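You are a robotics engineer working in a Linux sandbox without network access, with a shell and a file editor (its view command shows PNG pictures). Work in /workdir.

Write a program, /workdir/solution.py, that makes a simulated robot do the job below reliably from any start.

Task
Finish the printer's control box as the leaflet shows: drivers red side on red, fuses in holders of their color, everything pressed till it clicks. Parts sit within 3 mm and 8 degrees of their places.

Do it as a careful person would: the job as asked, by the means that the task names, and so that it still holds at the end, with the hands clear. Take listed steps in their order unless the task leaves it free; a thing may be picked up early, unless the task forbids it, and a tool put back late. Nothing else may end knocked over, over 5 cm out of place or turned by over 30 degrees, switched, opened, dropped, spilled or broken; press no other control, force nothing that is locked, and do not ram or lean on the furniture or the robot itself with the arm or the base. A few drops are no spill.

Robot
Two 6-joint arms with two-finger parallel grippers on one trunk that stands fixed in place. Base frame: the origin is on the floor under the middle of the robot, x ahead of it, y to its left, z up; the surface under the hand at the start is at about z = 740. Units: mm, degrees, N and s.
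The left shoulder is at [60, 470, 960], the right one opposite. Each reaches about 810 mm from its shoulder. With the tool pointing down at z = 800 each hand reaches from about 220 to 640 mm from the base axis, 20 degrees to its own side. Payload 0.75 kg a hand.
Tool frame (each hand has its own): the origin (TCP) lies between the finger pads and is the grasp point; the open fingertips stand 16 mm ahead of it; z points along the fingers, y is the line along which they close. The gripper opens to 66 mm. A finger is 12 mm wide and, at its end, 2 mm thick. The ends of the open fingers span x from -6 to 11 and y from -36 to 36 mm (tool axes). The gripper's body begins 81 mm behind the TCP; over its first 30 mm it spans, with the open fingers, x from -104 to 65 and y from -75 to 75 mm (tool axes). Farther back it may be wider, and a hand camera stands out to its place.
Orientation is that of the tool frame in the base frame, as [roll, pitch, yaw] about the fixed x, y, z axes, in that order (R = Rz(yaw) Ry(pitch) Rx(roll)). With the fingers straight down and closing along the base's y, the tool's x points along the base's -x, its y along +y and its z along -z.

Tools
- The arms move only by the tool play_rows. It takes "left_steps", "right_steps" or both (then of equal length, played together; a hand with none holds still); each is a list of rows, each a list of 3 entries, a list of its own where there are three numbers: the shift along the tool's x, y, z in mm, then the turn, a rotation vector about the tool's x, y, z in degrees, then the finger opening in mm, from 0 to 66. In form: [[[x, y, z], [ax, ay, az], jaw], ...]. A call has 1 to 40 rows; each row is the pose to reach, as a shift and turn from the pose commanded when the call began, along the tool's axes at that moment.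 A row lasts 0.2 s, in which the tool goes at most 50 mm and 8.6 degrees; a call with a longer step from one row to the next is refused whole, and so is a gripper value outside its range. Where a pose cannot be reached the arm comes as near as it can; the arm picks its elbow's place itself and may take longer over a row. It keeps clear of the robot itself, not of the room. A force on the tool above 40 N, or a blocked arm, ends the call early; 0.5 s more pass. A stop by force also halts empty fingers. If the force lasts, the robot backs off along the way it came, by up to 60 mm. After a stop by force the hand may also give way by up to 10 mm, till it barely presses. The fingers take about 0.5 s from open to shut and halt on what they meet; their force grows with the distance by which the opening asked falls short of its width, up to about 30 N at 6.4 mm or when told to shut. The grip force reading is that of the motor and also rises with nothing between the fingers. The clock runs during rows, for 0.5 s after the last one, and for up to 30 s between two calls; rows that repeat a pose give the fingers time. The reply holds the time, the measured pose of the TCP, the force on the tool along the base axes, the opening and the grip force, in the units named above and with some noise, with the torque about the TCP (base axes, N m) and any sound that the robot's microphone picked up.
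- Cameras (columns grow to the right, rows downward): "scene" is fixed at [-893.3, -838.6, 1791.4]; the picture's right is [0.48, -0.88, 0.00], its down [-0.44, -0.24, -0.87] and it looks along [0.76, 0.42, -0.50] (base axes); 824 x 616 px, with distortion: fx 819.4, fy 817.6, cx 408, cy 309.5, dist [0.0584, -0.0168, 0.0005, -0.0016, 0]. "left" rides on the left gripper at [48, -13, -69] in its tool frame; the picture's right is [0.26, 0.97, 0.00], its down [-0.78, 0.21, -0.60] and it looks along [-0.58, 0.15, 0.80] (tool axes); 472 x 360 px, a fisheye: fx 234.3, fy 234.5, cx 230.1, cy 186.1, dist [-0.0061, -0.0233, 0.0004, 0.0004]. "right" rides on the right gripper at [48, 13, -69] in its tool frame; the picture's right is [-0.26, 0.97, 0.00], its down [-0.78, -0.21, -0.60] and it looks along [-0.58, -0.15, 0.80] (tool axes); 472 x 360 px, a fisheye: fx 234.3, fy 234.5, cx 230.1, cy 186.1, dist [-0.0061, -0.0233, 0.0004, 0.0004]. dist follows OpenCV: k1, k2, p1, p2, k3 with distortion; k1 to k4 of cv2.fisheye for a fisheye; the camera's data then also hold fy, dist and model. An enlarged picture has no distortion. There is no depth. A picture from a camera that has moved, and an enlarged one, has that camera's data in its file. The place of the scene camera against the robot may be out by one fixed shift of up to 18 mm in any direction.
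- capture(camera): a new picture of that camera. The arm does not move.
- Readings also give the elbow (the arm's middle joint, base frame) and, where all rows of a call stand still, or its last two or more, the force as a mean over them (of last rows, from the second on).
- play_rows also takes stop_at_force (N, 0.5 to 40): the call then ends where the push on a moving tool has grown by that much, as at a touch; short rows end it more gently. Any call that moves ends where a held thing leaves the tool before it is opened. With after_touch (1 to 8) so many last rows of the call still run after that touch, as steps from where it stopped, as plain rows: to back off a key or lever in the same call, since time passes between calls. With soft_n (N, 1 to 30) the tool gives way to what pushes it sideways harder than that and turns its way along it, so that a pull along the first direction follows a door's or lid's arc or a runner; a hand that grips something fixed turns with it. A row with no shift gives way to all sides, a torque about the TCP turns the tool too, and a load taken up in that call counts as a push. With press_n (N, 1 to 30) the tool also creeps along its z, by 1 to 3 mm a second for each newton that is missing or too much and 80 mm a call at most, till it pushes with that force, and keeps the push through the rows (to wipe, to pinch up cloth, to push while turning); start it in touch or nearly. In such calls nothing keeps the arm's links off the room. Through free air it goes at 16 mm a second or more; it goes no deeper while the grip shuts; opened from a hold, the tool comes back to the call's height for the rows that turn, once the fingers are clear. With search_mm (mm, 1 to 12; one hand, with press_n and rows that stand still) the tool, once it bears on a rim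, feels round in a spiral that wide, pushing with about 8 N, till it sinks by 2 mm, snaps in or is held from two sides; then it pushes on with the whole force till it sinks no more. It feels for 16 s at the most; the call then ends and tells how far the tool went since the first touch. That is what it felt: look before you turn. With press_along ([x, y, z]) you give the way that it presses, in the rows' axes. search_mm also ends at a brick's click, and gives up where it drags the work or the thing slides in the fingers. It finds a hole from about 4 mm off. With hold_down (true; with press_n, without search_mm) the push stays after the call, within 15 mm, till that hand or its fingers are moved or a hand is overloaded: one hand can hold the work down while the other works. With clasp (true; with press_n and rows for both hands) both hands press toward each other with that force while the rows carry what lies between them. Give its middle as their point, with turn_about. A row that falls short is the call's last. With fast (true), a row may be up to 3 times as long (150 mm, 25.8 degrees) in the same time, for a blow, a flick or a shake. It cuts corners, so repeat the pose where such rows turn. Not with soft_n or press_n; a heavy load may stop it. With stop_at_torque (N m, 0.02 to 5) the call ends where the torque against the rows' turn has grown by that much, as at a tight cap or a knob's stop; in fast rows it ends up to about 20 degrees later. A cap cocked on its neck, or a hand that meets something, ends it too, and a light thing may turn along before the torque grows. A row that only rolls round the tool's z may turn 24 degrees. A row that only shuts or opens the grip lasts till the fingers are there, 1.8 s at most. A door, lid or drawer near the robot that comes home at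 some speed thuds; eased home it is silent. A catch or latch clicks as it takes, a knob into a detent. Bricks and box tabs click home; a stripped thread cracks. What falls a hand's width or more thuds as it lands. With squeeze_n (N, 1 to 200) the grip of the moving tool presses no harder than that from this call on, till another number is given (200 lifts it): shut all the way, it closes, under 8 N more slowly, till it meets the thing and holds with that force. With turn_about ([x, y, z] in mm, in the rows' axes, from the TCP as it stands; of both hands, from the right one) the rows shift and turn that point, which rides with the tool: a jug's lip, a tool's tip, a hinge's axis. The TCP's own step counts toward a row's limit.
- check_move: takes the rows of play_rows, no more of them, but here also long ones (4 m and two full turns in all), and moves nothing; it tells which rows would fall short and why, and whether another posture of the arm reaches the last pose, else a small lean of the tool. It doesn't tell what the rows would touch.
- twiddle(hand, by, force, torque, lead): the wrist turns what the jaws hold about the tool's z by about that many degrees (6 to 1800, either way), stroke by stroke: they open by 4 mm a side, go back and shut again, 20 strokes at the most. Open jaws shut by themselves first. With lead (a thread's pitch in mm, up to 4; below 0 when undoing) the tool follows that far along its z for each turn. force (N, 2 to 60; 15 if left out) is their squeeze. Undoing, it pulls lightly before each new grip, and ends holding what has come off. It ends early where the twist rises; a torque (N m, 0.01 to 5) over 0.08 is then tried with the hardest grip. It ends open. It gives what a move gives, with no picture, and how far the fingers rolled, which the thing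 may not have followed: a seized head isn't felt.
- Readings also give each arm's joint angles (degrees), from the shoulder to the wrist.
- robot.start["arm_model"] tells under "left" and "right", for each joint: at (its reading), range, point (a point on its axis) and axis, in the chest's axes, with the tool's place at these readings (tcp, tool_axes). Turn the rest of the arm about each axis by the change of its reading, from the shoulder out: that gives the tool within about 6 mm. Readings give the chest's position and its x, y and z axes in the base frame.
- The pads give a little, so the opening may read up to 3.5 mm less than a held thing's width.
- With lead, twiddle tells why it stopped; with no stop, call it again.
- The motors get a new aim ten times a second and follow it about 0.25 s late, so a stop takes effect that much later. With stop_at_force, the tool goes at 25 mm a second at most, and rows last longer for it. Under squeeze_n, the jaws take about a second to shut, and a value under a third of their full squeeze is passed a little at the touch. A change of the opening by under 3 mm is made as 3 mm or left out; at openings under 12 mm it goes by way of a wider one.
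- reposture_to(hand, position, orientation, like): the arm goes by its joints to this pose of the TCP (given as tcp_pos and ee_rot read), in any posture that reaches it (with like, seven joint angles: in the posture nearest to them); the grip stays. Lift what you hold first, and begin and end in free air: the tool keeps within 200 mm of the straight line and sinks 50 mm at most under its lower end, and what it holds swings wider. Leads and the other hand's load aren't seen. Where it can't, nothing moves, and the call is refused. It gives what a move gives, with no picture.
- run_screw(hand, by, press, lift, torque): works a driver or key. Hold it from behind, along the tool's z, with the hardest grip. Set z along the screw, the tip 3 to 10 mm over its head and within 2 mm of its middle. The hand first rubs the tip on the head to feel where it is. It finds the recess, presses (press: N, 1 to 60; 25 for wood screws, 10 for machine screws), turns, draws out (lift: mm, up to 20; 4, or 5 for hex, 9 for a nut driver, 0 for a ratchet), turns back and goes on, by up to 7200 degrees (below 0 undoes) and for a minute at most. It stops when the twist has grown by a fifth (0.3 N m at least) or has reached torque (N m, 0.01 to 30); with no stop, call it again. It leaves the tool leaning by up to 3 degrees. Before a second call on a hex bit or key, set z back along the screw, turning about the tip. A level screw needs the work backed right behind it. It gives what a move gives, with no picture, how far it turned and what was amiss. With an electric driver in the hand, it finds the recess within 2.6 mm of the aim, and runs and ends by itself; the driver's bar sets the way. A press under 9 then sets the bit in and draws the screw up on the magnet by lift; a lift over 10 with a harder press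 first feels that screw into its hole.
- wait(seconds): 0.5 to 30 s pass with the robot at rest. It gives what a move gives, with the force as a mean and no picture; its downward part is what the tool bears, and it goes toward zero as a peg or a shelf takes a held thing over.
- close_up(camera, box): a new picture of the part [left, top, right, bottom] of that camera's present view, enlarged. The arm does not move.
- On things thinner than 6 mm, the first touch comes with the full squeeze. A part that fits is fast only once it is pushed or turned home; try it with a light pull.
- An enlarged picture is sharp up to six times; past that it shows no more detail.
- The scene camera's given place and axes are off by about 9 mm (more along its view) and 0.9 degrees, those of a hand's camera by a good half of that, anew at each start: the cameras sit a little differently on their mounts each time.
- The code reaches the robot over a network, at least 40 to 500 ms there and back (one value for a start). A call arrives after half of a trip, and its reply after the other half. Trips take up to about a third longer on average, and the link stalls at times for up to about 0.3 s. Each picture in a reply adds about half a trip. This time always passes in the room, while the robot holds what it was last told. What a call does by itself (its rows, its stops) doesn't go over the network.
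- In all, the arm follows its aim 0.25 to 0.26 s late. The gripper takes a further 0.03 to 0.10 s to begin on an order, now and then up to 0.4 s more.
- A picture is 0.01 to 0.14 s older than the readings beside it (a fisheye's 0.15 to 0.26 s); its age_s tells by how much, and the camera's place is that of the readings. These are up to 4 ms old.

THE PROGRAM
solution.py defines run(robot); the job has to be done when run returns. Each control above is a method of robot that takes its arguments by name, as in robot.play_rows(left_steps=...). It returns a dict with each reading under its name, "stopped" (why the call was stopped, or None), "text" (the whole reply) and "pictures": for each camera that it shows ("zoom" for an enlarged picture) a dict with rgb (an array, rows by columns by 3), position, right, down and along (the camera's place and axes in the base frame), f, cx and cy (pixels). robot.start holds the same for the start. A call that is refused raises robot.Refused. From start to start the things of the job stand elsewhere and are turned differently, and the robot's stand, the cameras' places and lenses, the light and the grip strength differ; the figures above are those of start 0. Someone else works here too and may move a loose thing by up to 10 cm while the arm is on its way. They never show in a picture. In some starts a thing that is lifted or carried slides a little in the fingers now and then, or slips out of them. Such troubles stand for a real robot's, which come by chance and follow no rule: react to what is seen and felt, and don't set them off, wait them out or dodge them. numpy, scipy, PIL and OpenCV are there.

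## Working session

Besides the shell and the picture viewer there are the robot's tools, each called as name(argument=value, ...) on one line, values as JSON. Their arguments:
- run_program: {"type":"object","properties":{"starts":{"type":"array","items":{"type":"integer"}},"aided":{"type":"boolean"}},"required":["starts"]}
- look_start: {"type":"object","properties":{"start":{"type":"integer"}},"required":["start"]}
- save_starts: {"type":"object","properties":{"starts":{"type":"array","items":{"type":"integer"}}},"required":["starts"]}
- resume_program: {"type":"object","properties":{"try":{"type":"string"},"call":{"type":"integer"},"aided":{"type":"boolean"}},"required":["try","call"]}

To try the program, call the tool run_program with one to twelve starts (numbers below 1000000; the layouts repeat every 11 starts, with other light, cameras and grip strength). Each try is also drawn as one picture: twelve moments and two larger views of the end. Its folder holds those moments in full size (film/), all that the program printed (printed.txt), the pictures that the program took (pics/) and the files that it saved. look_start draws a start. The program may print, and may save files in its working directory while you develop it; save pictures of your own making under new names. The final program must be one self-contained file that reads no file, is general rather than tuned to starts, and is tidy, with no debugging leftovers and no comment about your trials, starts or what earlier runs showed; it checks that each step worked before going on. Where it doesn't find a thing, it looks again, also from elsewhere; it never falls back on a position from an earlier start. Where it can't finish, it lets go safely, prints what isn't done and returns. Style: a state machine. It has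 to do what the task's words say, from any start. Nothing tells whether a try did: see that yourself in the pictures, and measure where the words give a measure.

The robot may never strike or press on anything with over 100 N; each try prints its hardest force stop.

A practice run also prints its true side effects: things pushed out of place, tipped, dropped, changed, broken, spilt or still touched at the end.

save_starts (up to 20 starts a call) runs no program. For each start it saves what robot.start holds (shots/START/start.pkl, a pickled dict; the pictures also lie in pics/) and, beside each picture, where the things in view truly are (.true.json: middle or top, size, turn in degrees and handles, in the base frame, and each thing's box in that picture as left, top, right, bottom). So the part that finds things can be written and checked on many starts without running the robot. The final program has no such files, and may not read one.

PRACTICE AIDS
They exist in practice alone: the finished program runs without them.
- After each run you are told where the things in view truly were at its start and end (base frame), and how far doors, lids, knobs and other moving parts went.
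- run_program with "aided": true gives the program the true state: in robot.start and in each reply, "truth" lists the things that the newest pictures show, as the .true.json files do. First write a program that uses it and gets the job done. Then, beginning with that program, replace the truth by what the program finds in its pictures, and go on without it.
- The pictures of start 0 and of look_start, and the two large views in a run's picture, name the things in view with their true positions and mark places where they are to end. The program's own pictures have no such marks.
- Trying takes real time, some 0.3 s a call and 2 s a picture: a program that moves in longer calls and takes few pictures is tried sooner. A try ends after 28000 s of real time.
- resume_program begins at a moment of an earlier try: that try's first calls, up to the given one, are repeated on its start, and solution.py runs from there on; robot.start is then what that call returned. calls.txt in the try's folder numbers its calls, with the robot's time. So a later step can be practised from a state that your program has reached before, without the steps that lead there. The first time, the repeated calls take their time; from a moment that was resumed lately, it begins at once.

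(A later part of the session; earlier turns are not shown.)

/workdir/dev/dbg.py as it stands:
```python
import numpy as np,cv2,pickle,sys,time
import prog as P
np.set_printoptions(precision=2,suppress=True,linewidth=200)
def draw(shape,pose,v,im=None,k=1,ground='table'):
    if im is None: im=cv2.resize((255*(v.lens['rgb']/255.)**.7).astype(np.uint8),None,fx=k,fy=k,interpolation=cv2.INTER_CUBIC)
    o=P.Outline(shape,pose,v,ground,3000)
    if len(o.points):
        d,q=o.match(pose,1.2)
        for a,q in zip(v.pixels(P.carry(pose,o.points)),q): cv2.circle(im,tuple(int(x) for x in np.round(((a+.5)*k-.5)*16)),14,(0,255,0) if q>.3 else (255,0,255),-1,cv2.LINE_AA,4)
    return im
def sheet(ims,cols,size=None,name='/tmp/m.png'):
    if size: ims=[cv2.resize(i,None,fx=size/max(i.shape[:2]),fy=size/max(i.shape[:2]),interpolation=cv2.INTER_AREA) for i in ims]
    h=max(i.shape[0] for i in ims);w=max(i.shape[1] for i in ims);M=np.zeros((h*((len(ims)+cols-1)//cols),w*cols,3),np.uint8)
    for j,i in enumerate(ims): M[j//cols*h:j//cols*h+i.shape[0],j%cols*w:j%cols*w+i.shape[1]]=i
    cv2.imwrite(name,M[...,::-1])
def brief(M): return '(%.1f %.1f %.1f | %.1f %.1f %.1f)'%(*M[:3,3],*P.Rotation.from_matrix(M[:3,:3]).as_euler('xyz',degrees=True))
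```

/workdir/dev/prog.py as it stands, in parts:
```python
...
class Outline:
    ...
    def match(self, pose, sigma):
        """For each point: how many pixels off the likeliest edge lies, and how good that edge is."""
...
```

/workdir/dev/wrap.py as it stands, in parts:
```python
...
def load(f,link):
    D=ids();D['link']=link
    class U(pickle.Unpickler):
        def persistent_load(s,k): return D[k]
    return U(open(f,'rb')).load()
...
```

```bash
cd /workdir; python3 - <<'E'
import pickle
L=pickle.load(open('data/layouts.pkl','rb'))
print(type(L), len(L))
it = L.items() if isinstance(L,dict) else enumerate(L)
for k,l in it:
    print(k, [(t.get('name')[:14], [round(v) for v in (t.get('middle') or t.get('top'))]) for t in l])
E
cat dev/wrap.py; cat dev/ed.py
```

```text
<class 'dict'> 11
"""dev wrapper: logs, overlays, pickles for resume"""
import sys,os,pickle,time,io,json,traceback
import numpy as np,cv2
import prog as P, dbg
from dbg import brief
np.set_printoptions(precision=1,suppress=True,linewidth=200)
N=[0];CALLS=[0];J=[None];LOG=[]
def log(*a):
    s=' '.join(map(str,a));LOG.append(s);open('log.txt','a').write(s+'\n')
def name(sh):
    for k,v in list(vars(P).items())+[('FUSE'+c[0],s) for c,s in P.FUSES.items()]:
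        if v is sh: return k
    return 'BOX+' if sh.radius>100 else 'fingers'
def save(sh,pose,views,score,tag,ground='table'):
    N[0]+=1;os.makedirs('ov',exist_ok=True)
    ims=[dbg.draw(sh,pose,v,ground=ground) for v in views]
    for i,im in enumerate(ims):
        cv2.putText(im,'%d %s %s %.2f'%(N[0],tag,name(sh),score),(4,24),0,.7,(255,255,0),2)
        cv2.imwrite('ov/%03d%s.jpg'%(N[0],'ab'[i] if len(ims)>1 else ''),im[...,::-1],[1,92])
    log('   #%d c%d %s %s %.2f %s'%(N[0],CALLS[0],tag,name(sh),score,brief(pose)))
_r=P.recognise
def recognise(sh,v,*a,**k):
    X,s=_r(sh,v,*a,**k);f=sys._getframe(1);save(sh,X,[v],s,(f.f_back.f_back if f.f_back.f_code.co_name=='g' else f.f_back).f_code.co_name[:12]);return X,s
P.recognise=recognise
_b=P.best_fit
def best_fit(sh,p,g,views,*a,**k):
    X,s=_b(sh,p,g,views,*a,**k);save(sh,X,views,s,'fit','any');return X,s
P.best_fit=best_fit
def record(fn):
    f=getattr(P,fn)
    def g(*a,**k):
        r=f(*a,**k);os.makedirs('rec',exist_ok=True);I={id(v):k for k,v in ids().items()}
        class K(pickle.Pickler):
            def persistent_id(s,o): return I.get(id(o))
            def reducer_override(s,o): return (P.View,(o.lens,o.camera,o.screens)) if isinstance(o,P.View) else NotImplemented
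        K(open('rec/%03d.pkl'%N[0],'wb')).dump((fn,sys._getframe(1).f_code.co_name,a,k,r));return r
    setattr(P,fn,g)
record('follow');record('best_fit')
_c=P.Link.call
def call(self,n,**a):
    CALLS[0]+=1;t=time.time();r=_c(self,n,**a);T[n]=T.get(n,0)+time.time()-t
    truth(r)
    if r.get('heard'): log('   c%d heard'%CALLS[0],r['heard'])
    if r.get('stopped'): log('   c%d stopped'%CALLS[0],r['stopped'])
    if 'out of reach' in r['text']: i=r['text'].index('out of reach');log('   c%d'%CALLS[0],r['text'][max(0,i-80):i+160])
    return r
T={}
P.Link.call=call
def trace(cls,n,fmt):
    f=getattr(cls,n)
    def g(self,*a,**k):
        t=time.time()
        try: r=f(self,*a,**k)
        except P.Trouble: log('  ',n,'failed',fmt(self,a,None));raise
        log('  ',n,fmt(self,a,r));return r
    g.__name__=n;setattr(cls,n,g)
def F(h): return np.array(h.link.latest[h.side+'_wrist_force'])
trace(P.Hand,'line_up',lambda h,a,r:'c%d %s miss %s'%(CALLS[0],h.side,P.gap(a[0],h.pose)))
trace(P.Hand,'glide',lambda h,a,r:'miss %s dq %s'%(P.gap(a[0],h.pose)[:3],(10*(h.angles-h.joints(a[0]))).round().astype(int)))
trace(P.Job,'close_on',lambda j,a,r:'c%d %s miss %s w %.1f F %s'%(CALLS[0],a[0].hand.side,P.gap(a[1],a[0].hand.pose),a[0].hand.width,F(a[0].hand))+' op %.0f'%a[0].opening)
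trace(P.Job,'measure_seating',lambda j,a,r:'c%d %s F %s hold %s'%(CALLS[0],r,F(j.planner.fitter),brief(j.planner.fitter.hold)))
trace(P.Hand,'push',lambda h,a,r:'%s %s z %.1f F %s'%(a[1],a[2] if len(a)>2 else '',h.pose[2,3],F(h)))
trace(P.Job,'measure_hold',lambda j,a,r:'%s w %.1f'%(brief(a[0].hold),a[0].width))
_ca=P.calibrate_arms
def ca(h,s):
    r=_ca(h,s);len(s)>=8 and log('   calib',r[1],brief(r[0]),h[0].error[:6],h[1].error[:6]);return r
P.calibrate_arms=ca
def ids():
    d={k:v for k,v in vars(P).items() if isinstance(v,(P.Kind,P.Shape))}
    d.update({'FK'+k:v for k,v in P.FUSE_KINDS.items()});d.update({'FS'+k:v for k,v in P.FUSES.items()});return d
def dump(job,state):
    I={id(v):k for k,v in ids().items()};I[id(job.link)]='link'
    class K(pickle.Pickler):
        def persistent_id(s,o): return I.get(id(o))
    os.makedirs('marks',exist_ok=True);K(open('marks/%d.pkl'%CALLS[0],'wb')).dump((job,state.__name__,N[0],{k:v for k,v in job.link.latest.items() if k not in('pictures','truth')}))
def load(f,link):
    D=ids();D['link']=link
    class U(pickle.Unpickler):
        def persistent_load(s,k): return D[k]
    return U(open(f,'rb')).load()
TRUTH={}
def truth(r):
    for d in r.get('truth') or ():
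        if any(k in d['name'] for k in('driver','fuse','knob','cover','control')):
            c=np.array(d['centre']);k=(d['name'],*np.round(c/2))
            if k not in TRUTH and TRUTH.get('on'): log('   TRUE',d['name'],c,'yaw',d['yaw'],'tilt',d['tilt'])
            TRUTH[k]=1
def inject(steps,seed):
    rng=np.random.default_rng(seed);A=P.Job.align;R=P.Job.release;seen=[];popped=set()
    def align(j):
        n=len(j.bench.fitted);f=j.planner.fitter
        if steps.count(n)>seen.count(n):
            seen.append(n);k=f.load.kind;off=rng.normal(0,rng.choice([1,3,10]),2);z=rng.uniform(k.entry+2,k.entry+(14 if rng.random()<.6 else 40))
            if f.load.shape.large: off=off.clip(-4,4);z=max(z,25)
            f.line_up(P.shift(*off,z)@j.bench.box.pose@j.seat@P.inverse(f.hold),-P.UP,9,1);log('   INJECT drop',k.name,off,'z %.0f'%z);TRUTH['on']=1
            t,f.load=f.load,None;f.grip(f.width+12);f.draw(30*P.UP);f.load=t;f.grip(0)
        TRUTH['on']=0
        return A(j)
    def release(j):
        n=len(j.bench.fitted);f=j.planner.fitter
        if -n in steps and n and n not in popped:
            popped.add(n);part=f.load;log('   INJECT pop');TRUTH['on']=1;f.draw(5*P.UP,force=3);f.relax();part.pose=j.bench.box.pose@j.seat;j.bench.add(part);j.let_go(f);j.bench.fit(part);j.link.popped=True;return j.choose
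        return R(j)
    P.Job.align=align;P.Job.release=release
def upgrade(job):
    job.__dict__.setdefault('standing',False)
    B=job.bench;job.__dict__.setdefault('discord',0*P.UP)
    if 'fitted' not in B.__dict__: B.fitted=P.STEPS[:8-len(B.steps)];B.steps=P.STEPS[8-len(B.steps):]
    if B.box: B.box.shape=B.assembly()
def run(robot,only=None,drops=None,mark=None,limit=1500,stop=None,state=None):
    t0=time.time()
    if mark and robot.start['time_s']>0:
        link=P.Link(robot);job,st,N[0],link.latest=load(mark,link);CALLS[0]=int(os.path.basename(mark)[:-4]);state=getattr(job,state or st)
        upgrade(job)
    else: job=P.Job(robot);state=job.wake
    J[0]=job
    if only and not mark: job.bench.steps=[P.STEPS[i] for i in only]
    if drops:
        seed=int(robot.start['pictures']['scene']['rgb'].sum());inject(drops[seed%len(drops)],seed)
    try:
      while state and CALLS[0]<limit and not(stop and stop(job,state)):
        dump(job,state);log('%s c%d t%.0f real%.0f'%(state.__name__.upper(),CALLS[0],job.link.latest['time_s'],time.time()-t0))
        out=sys.stdout;sys.stdout=b=io.StringIO();was=state
        try: state=job.advance(state)
        finally: sys.stdout=out
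        if b.getvalue(): log('!!',b.getvalue().strip());print('c%d'%CALLS[0],b.getvalue().strip())
        if was.__name__=='plan' and state and state.__name__=='pick':
            g=job.grasp;log('   plan',g.hand.side,g.use,g.thing.kind.name,brief(g.pose),'tilt %.0f'%np.degrees(np.arccos(-g.pose[2,2].clip(-1,1))),'skew %.0f'%P.length(P.gap(g.thing.pose,g.pose@g.hold)[3:]),'w',g.grip.width,g.opening,'slide',job.slide)
      if state: dump(job,state)
    except Exception: log(traceback.format_exc());print(traceback.format_exc()[-600:])
    log('END c%d real %.0f'%(CALLS[0],time.time()-t0),{k:round(v) for k,v in T.items()});print('end c%d left %d real %.0f'%(CALLS[0],len(job.bench.steps)+len(job.skipped),time.time()-t0))
_lo=P.Job.look_out
def look_out(j,hand,point):
    er=cv2.erode;seen=[]
    def spy(a,k): r=er(a,k);seen.append('%.2f/%d'%(r.max(),(a>0.5).sum()));return r
    cv2.erode=spy
    try: _lo(j,hand,point)
    finally: cv2.erode=er;log('   look_out c%d'%CALLS[0],*seen)
P.Job.look_out=look_out
def stale(job,state):
    """dev test: believe the cover 90 mm off, and aim the next spot at its true edge"""
    if state.__name__=='set_down' and not TRUTH.get('stale'):
        TRUTH['stale']=1;c=job.bench.all(P.COVER_KIND)[0];true=c.middle.copy();c.pose=P.shift(80,-45)@c.pose;S=P.Planner.spot
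        def spot(p,h,k):
            P.Planner.spot=S;g=S(p,h,k);return P.placed(g,(*(true[:2]+(-85,35)),g[2,3]))
        P.Planner.spot=spot

_li=P.Job.lift
def lift(j,h):
    z=h.pose[2,3]
    try: _li(j,h)
    finally: log('   lift %.1f'%(h.pose[2,3]-z))
P.Job.lift=lift
import re
def sub(f,a,b):
    f='/workdir/src/'+f.removesuffix('.py')+'.py';s=open(f).read(); assert s.count(a)==1,(f,s.count(a),a); open(f,'w').write(s.replace(a,b))
def redef(f,name,new):
    """replace a def (any indent) by new text"""
    f='/workdir/src/'+f.removesuffix('.py')+'.py';s=open(f).read()
    m=re.search(r'^( *)def '+name+r'\(.*?(?=\n+(?:\1|)(?:[^ \n)])|\n*\Z)',s,re.S|re.M);assert m,name
    open(f,'w').write(s[:m.start()]+new.strip('\n')+s[m.end():])Traceback (most recent call last):
  File "<stdin>", line 6, in <module>
TypeError: 'NoneType' object is not iterable
```

View /workdir/start0/pics/000_scene.png

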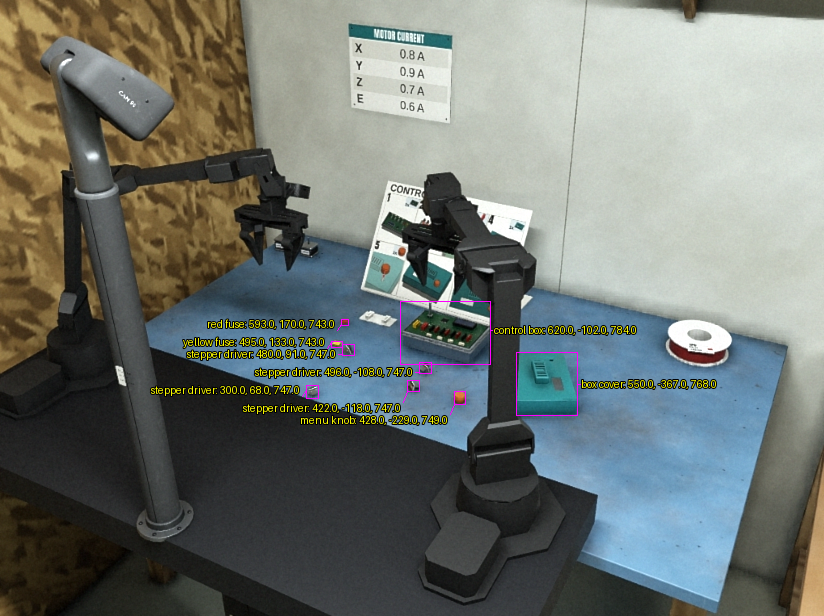

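```bash
cd /workdir; python3 - <<'E'
import pickle
L=pickle.load(open('data/layouts.pkl','rb'))
print(L[0][0] if isinstance(L[0],list) else L[0])
for k,l in L.items():
    print(k, ' '.join('%s(%d,%d)'%(t['name'].split()[-1][:4] if 'fuse' not in t['name'] else t['name'][:3], *t['centre'][:2]) for t in l))
E
grep -n "749\|TRUE red\|TRUE yel" runs/044*/log.txt 2>/dev/null | head -5; ls runs | tail -14
```

```text
{'name': 'control box', 'centre': [620.0, -102.0, 784.0], 'size': [186.0, 126.0, 88.0], 'yaw': 90.0, 'tilt': 0, 'foot_top_z': [740.0, 828.0], 'box': [62, 185, 150, 253]}
0 box(620,-102) driv(300,68) driv(480,91) driv(496,-108) driv(422,-118) red(593,170) yel(495,133) cove(550,-367) knob(428,-229) fus(647,105)
1 box(394,-30) driv(464,196) driv(473,131) driv(674,122) driv(533,-23) red(533,-72) yel(295,82) cove(557,-237) knob(536,97) fus(647,205)
2 box(547,0) driv(581,-128) driv(310,141) driv(361,56) driv(622,125) red(613,270) yel(478,201) cove(546,-393) knob(345,0) fus(647,205) leaf(798,-100)
3 box(531,-99) driv(401,172) driv(379,-76) driv(336,53) driv(417,50) red(580,-232) yel(421,105) cove(530,-371) knob(371,-156) fus(647,105) leaf(803,27)
4 box(555,-6) driv(585,391) driv(470,272) driv(392,126) driv(453,120) red(492,318) yel(581,220) cove(553,-211) knob(408,-92) fus(647,255)
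5 box(477,75) driv(628,420) driv(588,377) driv(388,380) driv(612,127) red(631,56) yel(617,258) cove(525,-169) knob(280,-40) fus(647,305)
6 box(391,-71) driv(512,93) driv(464,201) driv(551,108) driv(554,177) red(562,30) yel(465,77) cove(647,-108) knob(448,-246) fus(647,205)
7 box(596,125) driv(524,-8) driv(401,171) driv(524,338) driv(627,328) red(670,422) yel(564,290) cove(599,-141) knob(472,-72) fus(697,305)
8 box(538,22) driv(444,215) driv(531,205) driv(344,87) driv(544,155) red(637,197) yel(493,140) cove(510,-222) knob(326,-43) fus(647,305)
9 box(568,-65) driv(554,107) driv(312,98) driv(538,211) driv(615,234) red(426,42) yel(479,143) cove(581,-317) knob(403,-240) fus(647,155)
10 box(631,-68) driv(329,-42) driv(325,-95) driv(483,88) driv(533,131) red(510,172) yel(419,162) cove(540,-425) knob(496,-257)
runs/044_start100/log.txt:47:   TRUE red fuse [372.  19. 802.] yaw 86.0 tilt 21
runs/044_start100/log.txt:48:   TRUE red fuse [373.  19. 801.] yaw 86.0 tilt 20
runs/044_start100/log.txt:68:   TRUE red fuse [371.  21. 803.] yaw 86.0 tilt 13
runs/044_start100/log.txt:70:   TRUE red fuse [367.  24. 826.] yaw 86.0 tilt 14
runs/044_start100/log.txt:71:   TRUE red fuse [367.  24. 827.] yaw 86.0 tilt 14
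043_start87
043_start88
043_start89
044_start100
044_start90
044_start91
044_start92
044_start93
044_start94
044_start95
044_start96
044_start97
044_start98
044_start99
```

```bash
cd /workdir; python3 - <<'E'
import json,glob,collections
seen=collections.defaultdict(dict)
for f in sorted(glob.glob('shots/*/pics/*.true.json')):
    s=int(f.split('/')[1]); d=json.load(open(f))
    for t in (d if isinstance(d,list) else d.get('things',[])):
        if not any(k in t['name'] for k in ('driver','knob','cover','control box','red fuse','yellow fuse')):
            seen[s%11][t['name']]=(t.get('centre'),t.get('size'),t.get('yaw'),t.get('tilt'))
for k in sorted(seen): print(k,seen[k])
E
sed -n 1,200p runs/044_start95/log.txt | grep -n "TRUE red\|TRUE yel\|!!" | head -30
```

```text
0 {'fuse rack': ([647.0, 105.0, 746.0], [90.0, 40.0, 12.0], -90.0, 0)}
1 {'fuse rack': ([647.0, 205.0, 746.0], [90.0, 40.0, 12.0], -90.0, 0)}
2 {'fuse rack': ([647.0, 205.0, 746.0], [90.0, 40.0, 12.0], -90.0, 0), 'leaflet': ([798.0, -100.0, 873.0], [420.0, 193.0, 265.0], -96.0, 0)}
3 {'fuse rack': ([647.0, 105.0, 746.0], [90.0, 40.0, 12.0], -90.0, 0), 'leaflet': ([803.0, 27.0, 873.0], [420.0, 193.0, 265.0], -90.0, 0)}
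4 {'fuse rack': ([647.0, 255.0, 746.0], [90.0, 40.0, 12.0], -90.0, 0)}
5 {'fuse rack': ([647.0, 305.0, 746.0], [90.0, 40.0, 12.0], -90.0, 0)}
6 {'fuse rack': ([647.0, 205.0, 746.0], [90.0, 40.0, 12.0], -90.0, 0)}
7 {'fuse rack': ([697.0, 305.0, 746.0], [90.0, 40.0, 12.0], -90.0, 0)}
8 {'fuse rack': ([647.0, 305.0, 746.0], [90.0, 40.0, 12.0], -90.0, 0)}
9 {'fuse rack': ([647.0, 155.0, 746.0], [90.0, 40.0, 12.0], -90.0, 0)}
43:!! pick: the red fuse is not where it was
56:!! Not found: red fuse.
69:!! Not found: red fuse.
82:!! Not found: red fuse.
95:!! Not found: red fuse.
108:!! Not found: red fuse.
157:   TRUE yellow fuse [457. 179. 795.] yaw 157.0 tilt 15
158:   TRUE yellow fuse [333. 227. 743.] yaw 164.0 tilt 88
159:!! align: the left hand has lost the yellow fuse
173:   TRUE yellow fuse [333. 225. 743.] yaw 162.0 tilt 88
175:   TRUE yellow fuse [329. 230. 775.] yaw -170.0 tilt 89
180:   TRUE yellow fuse [303.   7. 796.] yaw -12.0 tilt 91
184:   TRUE yellow fuse [305.   5. 753.] yaw 1.0 tilt 90
185:   TRUE yellow fuse [306.   2. 758.] yaw 83.0 tilt 89
187:   TRUE yellow fuse [306.   2. 746.] yaw 83.0 tilt 89
189:   TRUE yellow fuse [305.   3. 745.] yaw 65.0 tilt 90
```

```bash
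cd /workdir; grep -n "!!" runs/044_start91/log.txt | head; n=$(grep -n "closed to 0" runs/044_start91/log.txt | head -1 | cut -d: -f1); sed -n "$((n-28)),$((n+6))p" runs/044_start91/log.txt | cut -c1-190
```

```text
28:!! pick: the box is not where it was
93:!! align: the right hand has lost the red fuse
107:!! pick: the red fuse is not where it was
125:!! pick: the right hand closed to 0.0 mm, not 18.4 mm
133:!! pick: the red fuse is not where it was
199:!! align: the right hand has lost the red fuse
228:!! hand_over: the right hand closed to 0.0 mm, not 5.9 mm
243:!! hand_over: the right hand stopped: stopped in row 10 (left hand): the held thing left the tool; the commanded pose is now the measured one
259:!! pick: the left hand closed to 0.0 mm, not 18.4 mm
267:!! pick: the red fuse is not where it was
   #33 c123 inspect BOX+ 0.74 (391.6 -127.0 739.1 | 0.0 0.3 79.9)
   #34 c124 identify FUSEr 0.45 (353.3 -223.2 743.2 | -3.1 -86.9 84.6)
   #35 c124 identify FUSEr 0.38 (343.7 -212.3 782.4 | -107.9 -43.6 -153.1)
CHOOSE c124 t338 real685
PLAN c124 t338 real685
   plan right move red fuse (353.0 -225.6 743.9 | 179.8 -32.0 81.6) tilt 32 skew 0 w 18.4 32.4 slide None
PICK c124 t338 real686
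   #36 c126 inspect FUSEr 0.27 (351.8 -222.6 742.0 | -15.3 -87.3 98.6)
   #37 c126 identify FUSEr 0.31 (347.6 -210.7 743.2 | 21.8 -87.7 63.1)
   #38 c126 identify FUSEr 0.35 (348.9 -212.1 746.8 | 57.4 -56.3 38.1)
!! pick: the red fuse is not where it was
RECOVER c126 t351 real705
CHOOSE c127 t356 real710
SEARCH c127 t356 real710
   #39 c130 identify FUSEr 0.35 (359.2 -215.6 743.0 | -12.8 -87.1 74.0)
   #40 c130 identify FUSEr 0.37 (357.9 -215.0 743.0 | -14.1 69.0 -128.4)
   #41 c131 identify FUSEr 0.82 (275.7 -172.4 742.9 | -37.3 -89.3 -1.2)
CHOOSE c131 t363 real740
PLAN c131 t363 real740
   plan right move red fuse (272.1 -169.7 741.2 | -179.6 -8.0 153.5) tilt 8 skew 12 w 18.4 36.4 slide None
PICK c131 t363 real741
   #42 c133 inspect FUSEr 0.75 (274.7 -174.1 741.5 | 38.2 -87.7 -76.8)
   look_out c134 -0.00/0
   line_up c138 right miss [ 0.1 -1.   1.2  0.1 -0.1  0.2]
   glide miss [ 0.1 -2.4 -2. ] dq [ 0 -4  2 -4  5  6]
   glide miss [ 0.1 -2.1 -2. ] dq [-1 -4  1 -3  6  2]
   TRUE red fuse [ 228. -167.  743.] yaw 61.0 tilt 88
   close_on failed c142 right miss [-0.2 -6.8 -1.9  1.2  0.2  0. ] w 0.0 F [-1.7 -5.5  8.2] op 36
!! pick: the right hand closed to 0.0 mm, not 18.4 mm
RECOVER c142 t396 real786
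CHOOSE c144 t400 real792
PLAN c144 t400 real792
   plan right move red fuse (271.2 -171.4 740.0 | 178.6 -8.0 153.6) tilt 8 skew 12 w 18.4 29.4 slide None
PICK c144 t400 real793
   #43 c146 inspect FUSEr -0.31 (274.5 -174.5 741.4 | 37.2 -87.7 -75.8)
```

```bash
cd /workdir; grep -n "!!" runs/044_start100/log.txt | head -20 | cut -c1-170; n=$(grep -n "stopped.*force" runs/044_start100/log.txt | head -1 | cut -d: -f1); sed -n "$((n-14)),$((n+6))p" runs/044_start100/log.txt | cut -c1-220
```

```text
49:!! align: the left hand has lost the red fuse
84:!! align: the left hand has lost the red fuse
187:!! align: the left hand has lost the red fuse
291:!! pick: the yellow fuse is not where it was
364:!! align: the left hand has lost the yellow fuse
430:!! align: the left hand has lost the yellow fuse
448:!! pick: the left hand stopped: stopped in row 1 (left hand): the force on the tool passed its limit at 40 N (the readings are from after the stop); the commanded pos
487:!! pick: the left hand closed to 0.0 mm, not 18.4 mm
549:!! align: the left hand has lost the yellow fuse
557:!! plan: the yellow fuse can't be got at
566:!! plan: the yellow fuse can't be got at
574:!! plan: the yellow fuse can't be got at
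CHOOSE c400 t1171 real2064
SEARCH c400 t1171 real2064
   #106 c403 inspect BOX+ 0.73 (396.0 -30.8 740.4 | 0.3 -0.0 88.6)
   #107 c407 identify FUSEy 0.82 (317.3 73.6 743.3 | -45.9 -86.9 120.3)
CHOOSE c407 t1195 real2087
PLAN c407 t1195 real2087
   plan left move yellow fuse (316.2 68.6 743.3 | -177.6 -24.0 -94.6) tilt 24 skew 12 w 18.4 36.4 slide None
PICK c407 t1195 real2089
   #108 c409 inspect FUSEy 0.83 (316.5 77.3 743.0 | -98.2 -85.0 172.8)
   look_out c410 0.00/0
   line_up c411 left miss [ 0.  -0.1 -0.2 -0.  -0.3  0.1]
   glide miss [ 0.5 -0.  -3.3] dq [ 2 -6  3 -9  1 12]
   glide miss [ 0.4 -0.4 -3.1] dq [ 1 -5  1  0  5 -2]
   TRUE yellow fuse [324.  69. 743.] yaw 88.0 tilt 88
   c415 stopped stopped in row 1 (left hand): the force on the tool passed its limit at 40 N (the readings are from after the stop); the commanded pose is now the measured one
   close_on failed c415 left miss [ 2.5 -1.2 -4.7  0.1  0.4 -0.6] w 16.8 F [-0.9  0.5  0.3] op 36
!! pick: the left hand stopped: stopped in row 1 (left hand): the force on the tool passed its limit at 40 N (the readings are from after the stop); the commanded pose is now the measured one
RECOVER c415 t1219 real2107
CHOOSE c419 t1227 real2111
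PLAN c419 t1227 real2111
   plan left move yellow fuse (315.2 71.9 743.0 | -174.2 -31.9 -108.5) tilt 32 skew 0 w 18.4 32.4 slide None
```

```bash
cd /workdir; sed -n 200,290p runs/044_start91/log.txt | cut -c1-170
```

```text
RECOVER c200 t548 real1095
CHOOSE c201 t550 real1097
SEARCH c201 t550 real1097
   #56 c204 inspect BOX+ 0.71 (390.7 -126.8 739.3 | 0.1 0.4 79.8)
   #57 c205 identify FUSEr 0.71 (371.1 -83.0 794.0 | 3.3 -85.2 91.8)
   #58 c205 identify FUSEr 0.70 (371.0 -83.3 794.9 | -3.7 83.2 -89.1)
CHOOSE c205 t560 real1121
PLAN c205 t560 real1121
   plan left pass red fuse (371.4 -87.7 793.4 | 179.7 -16.0 -96.9) tilt 16 skew 12 w 18.4 36.4 slide None
PICK c205 t560 real1121
   #59 c208 inspect FUSEr 0.81 (370.9 -83.4 797.6 | -29.7 -83.7 124.3)
   look_out c209 0.00/1
   line_up c213 left miss [ 0.7 -0.6 -0.4 -0.2 -0.1 -0.1]
   glide miss [ 0.3  0.8 -0.1] dq [-1 -4  8 -1 -6  0]
   TRUE red fuse [366. -77. 799.] yaw 131.0 tilt 80
   close_on c215 left miss [ 1.2  0.3 -0.9  0.3  0.4  0.1] w 18.0 F [-5.   6.1  0.8] op 36
   TRUE red fuse [363. -70. 817.] yaw 132.0 tilt 82
   #60 c217 measure_hold FUSEr 0.26 (372.3 -71.2 820.0 | -5.0 -85.1 85.2)
   measure_hold (-6.1 -0.0 0.5 | -1.6 79.1 -1.7) w 18.0
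   lift 17.8
HAND_OVER c217 t596 real1175
   TRUE red fuse [359. 165. 800.] yaw 87.0 tilt 39
   #61 c220 hand_over FUSEr 0.35 (363.8 156.9 802.9 | -4.0 -40.8 82.0)
   line_up c224 right miss [ 0.4 -0.4  1.2 -0.2 -0.1  0. ]
   glide miss [-0.9  0.3 -1.5] dq [ 1 -4  7  0 -3 -1]
   glide miss [-1.  -0.7  0.5] dq [ 1  1 -3  0  2 -1]
   TRUE red fuse [360. 166. 798.] yaw 88.0 tilt 39
   close_on failed c227 right miss [ 0.8 -1.7  0.6  0.3  0.3 -0.2] w 0.0 F [-1.2 -3.2  1.6] op 22
!! hand_over: the right hand closed to 0.0 mm, not 5.9 mm
RECOVER c227 t631 real1238
   #62 c229 measure_hold FUSEr 0.23 (371.3 162.1 797.5 | -2.2 -2.1 78.2)
   measure_hold (-6.1 -0.0 0.5 | -1.6 79.1 -1.7) w 17.4
CHOOSE c229 t633 real1243
HAND_OVER c229 t633 real1243
   TRUE red fuse [335. 136. 817.] yaw 83.0 tilt 35
   TRUE red fuse [335. 135. 818.] yaw 83.0 tilt 35
   #63 c234 hand_over FUSEr 0.59 (345.0 134.9 816.1 | -6.9 -36.3 81.9)
   TRUE red fuse [336. 135. 819.] yaw 83.0 tilt 35
   TRUE red fuse [243. 170. 743.] yaw -97.0 tilt 88
   c236 heard thud
   c236 stopped stopped in row 10 (left hand): the held thing left the tool; the commanded pose is now the measured one
   line_up failed c236 right miss [ 0.4  0.2 -0.1 -0.2 -0.   0. ]
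   close_on failed c236 right miss [  0.4   0.2 -20.1  -0.2  -0.    0. ] w 22.0 F [-2.3 -2.1 -0.3] op 22
!! hand_over: the right hand stopped: stopped in row 10 (left hand): the held thing left the tool; the commanded pose is now the measured one
RECOVER c236 t663 real1292
CHOOSE c238 t665 real1295
SEARCH c238 t665 real1295
   #64 c243 identify FUSEr 0.80 (245.9 168.9 741.4 | 63.4 -88.1 -160.7)
CHOOSE c243 t682 real1318
PLAN c243 t682 real1318
   plan left pass red fuse (245.6 174.6 743.8 | 177.8 -40.0 120.0) tilt 40 skew 36 w 18.4 40.4 slide None
PICK c243 t682 real1319
   #65 c245 inspect FUSEr 0.75 (246.2 169.3 741.8 | 9.4 -87.2 -106.9)
   look_out c246 0.00/0
   line_up c248 left miss [ 0.1  0.1  1.2  0.3  0.4 -0.1]
   glide miss [ 0.   1.1 -3.4] dq [ 1 -3 -3  1  2  2]
   glide miss [ 0.1  1.1 -3.4] dq [ 1 -6  1  1 -3  2]
   TRUE red fuse [245. 197. 743.] yaw -7.0 tilt 88
   close_on failed c252 left miss [ 0.4  1.8 -3.2 -0.2 -0.9 -0.2] w 0.0 F [ 2.2 -4.2 -2.6] op 40
!! pick: the left hand closed to 0.0 mm, not 18.4 mm
RECOVER c252 t705 real1347
CHOOSE c254 t709 real1351
PLAN c254 t709 real1351
   plan left pass red fuse (245.8 175.0 743.1 | 179.4 -40.0 118.9) tilt 40 skew 36 w 18.4 40.4 slide None
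PICK c254 t709 real1352
   #66 c256 inspect FUSEr -0.14 (247.7 177.7 745.6 | 18.5 -87.1 -114.9)
   #67 c256 identify FUSEr 0.15 (248.5 179.5 751.0 | 90.4 -7.1 176.4)
!! pick: the red fuse is not where it was
RECOVER c256 t712 real1359
CHOOSE c258 t718 real1365
SEARCH c258 t718 real1365
CHOOSE c258 t718 real1365
PLAN c258 t718 real1365
   plan left pass yellow fuse (427.0 105.3 739.4 | 178.9 16.0 109.6) tilt 16 skew 0 w 18.4 32.4 slide None
PICK c258 t718 real1365
   #68 c260 inspect FUSEy 0.65 (425.2 108.2 742.1 | -4.8 -87.9 114.1)
   #69 c260 identify FUSEy 0.65 (425.2 108.2 742.0 | -2.7 -87.9 111.9)
   look_out c261 0.00/0
   TRUE yellow fuse [422. 105. 743.] yaw 102.0 tilt 88
   line_up c264 left miss [-0.6 -0.3  0.5 -0.1 -0.1  0. ]
   glide miss [ 0.1  0.4 -0.6] dq [ 1 -1  1  0 -1  1]
   close_on c266 left miss [-0.8  0.  -0.3 -0.  -0.3  0.1] w 18.0 F [-4.1  4.1  3.4] op 25
   TRUE yellow fuse [415. 110. 761.] yaw 33.0 tilt 90
   #70 c268 measure_hold FUSEy 0.48 (418.5 113.0 760.9 | 113.9 -88.8 -3.7)
   measure_hold (4.1 0.3 0.0 | 1.4 75.6 -180.0) w 18.0
   lift 18.5
HAND_OVER c268 t741 real1399
   TRUE yellow fuse [446. 120. 776.] yaw 88.0 tilt 39
   TRUE yellow fuse [447. 120. 776.] yaw 88.0 tilt 39
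   #71 c271 hand_over FUSEy 0.74 (454.1 121.2 772.2 | -8.7 -38.6 88.0)
   line_up c274 right miss [ 0.5  0.6 -0.5 -0.  -0.1  0.1]
```

```bash
cd /workdir; python3 - <<'E'
import re,glob,collections,numpy as np
D=collections.defaultdict(list);lifts=[]
for f in sorted(glob.glob('runs/03[678]_*/log.txt')+glob.glob('runs/04[234]*/log.txt')):
    cur=None;st=None
    for l in open(f):
        m=re.match(r'\s+plan (\w+) (\w+) ([a-z ]+) \(.* w ([\d.]+) ',l)
        if m: cur=(m[2],m[3].split()[-1],float(m[4]))
        if re.match(r'[A-Z_]+ c\d',l): st=l.split()[0]
        m=re.match(r'\s+close_on c\d+ .* w ([\d.]+) F',l)
        if m and cur: D[(st,*cur) if st=='PICK' else (st,cur[1])].append(float(m[1]))
        m=re.match(r'\s+lift ([\d.]+)',l)
        if m: lifts.append(float(m[1]))
for k in sorted(D):
    v=np.sort(D[k]); print(k,len(v),np.percentile(v,[0,5,50,90,97,100]).round(1))
print(np.sort(lifts)[:30], len(lifts))
E
```

```text
('HAND_OVER', 'driver') 183 [ 7.9  7.9  8.   8.2  8.2 12.8]
('HAND_OVER', 'fuse') 171 [4.2 4.8 4.9 5.  5.1 5.1]
('HAND_OVER', 'knob') 5 [23.4 23.5 23.8 24.1 24.1 24.1]
('PICK', 'fit', 'cover', 30.0) 40 [29.2 29.2 29.3 29.4 29.4 29.4]
('PICK', 'fit', 'driver', 9.0) 19 [7.9 7.9 8.1 8.2 8.2 8.2]
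('PICK', 'fit', 'driver', 14.0) 28 [12.7 12.7 12.8 13.  13.  13. ]
('PICK', 'fit', 'fuse', 5.9) 10 [4.  4.  4.6 5.  5.  5. ]
('PICK', 'fit', 'knob', 24.4) 34 [23.7 23.7 23.8 24.1 24.2 24.2]
('PICK', 'move', 'cover', 30.0) 21 [29.2 29.2 29.3 29.4 29.9 30.3]
('PICK', 'move', 'driver', 20.4) 40 [18.9 19.4 19.5 19.6 19.7 22.1]
('PICK', 'move', 'driver', 22.6) 4 [21.1 21.1 21.1 21.3 21.4 21.4]
('PICK', 'move', 'fuse', 4.9) 110 [ 4.   4.   4.2  5.   5.  15.8]
('PICK', 'move', 'fuse', 18.4) 104 [15.2 17.1 17.9 22.3 22.9 25.7]
('PICK', 'move', 'fuse', 19.2) 18 [ 4.7 16.  18.1 18.3 21.4 24.5]
('PICK', 'move', 'knob', 24.4) 48 [23.5 23.7 23.8 24.  24.1 24.2]
('PICK', 'pass', 'driver', 20.4) 194 [19.2 19.4 19.5 19.6 19.7 19.8]
('PICK', 'pass', 'fuse', 18.4) 177 [17.  17.1 17.4 18.2 18.4 22.5]
('PICK', 'pass', 'knob', 24.4) 5 [23.8 23.8 23.8 24.3 24.4 24.4]
('PICK', 'pull', 'box', 16.85) 8 [16.4 16.4 16.5 16.6 16.6 16.6]
('PICK', 'pull', 'box', 22.3) 22 [22.  22.  22.1 23.1 23.3 23.4]
('PICK', 'pull', 'box', 22.76) 1 [22.5 22.5 22.5 22.5 22.5 22.5]
('PICK', 'pull', 'box', 23.6) 13 [23.7 23.8 23.8 23.9 23.9 23.9]
('PICK', 'pull', 'box', 53.6) 8 [53.6 53.7 53.8 53.8 53.9 53.9]
[11.  12.6 12.9 13.3 14.2 14.3 14.4 14.5 14.5 14.6 14.7 17.1 17.6 17.6
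 17.8 18.  18.  18.3 18.5 18.5 18.6 18.8 18.8 18.9 19.1 19.4 19.9 19.9
 20.  20.2] 121
```

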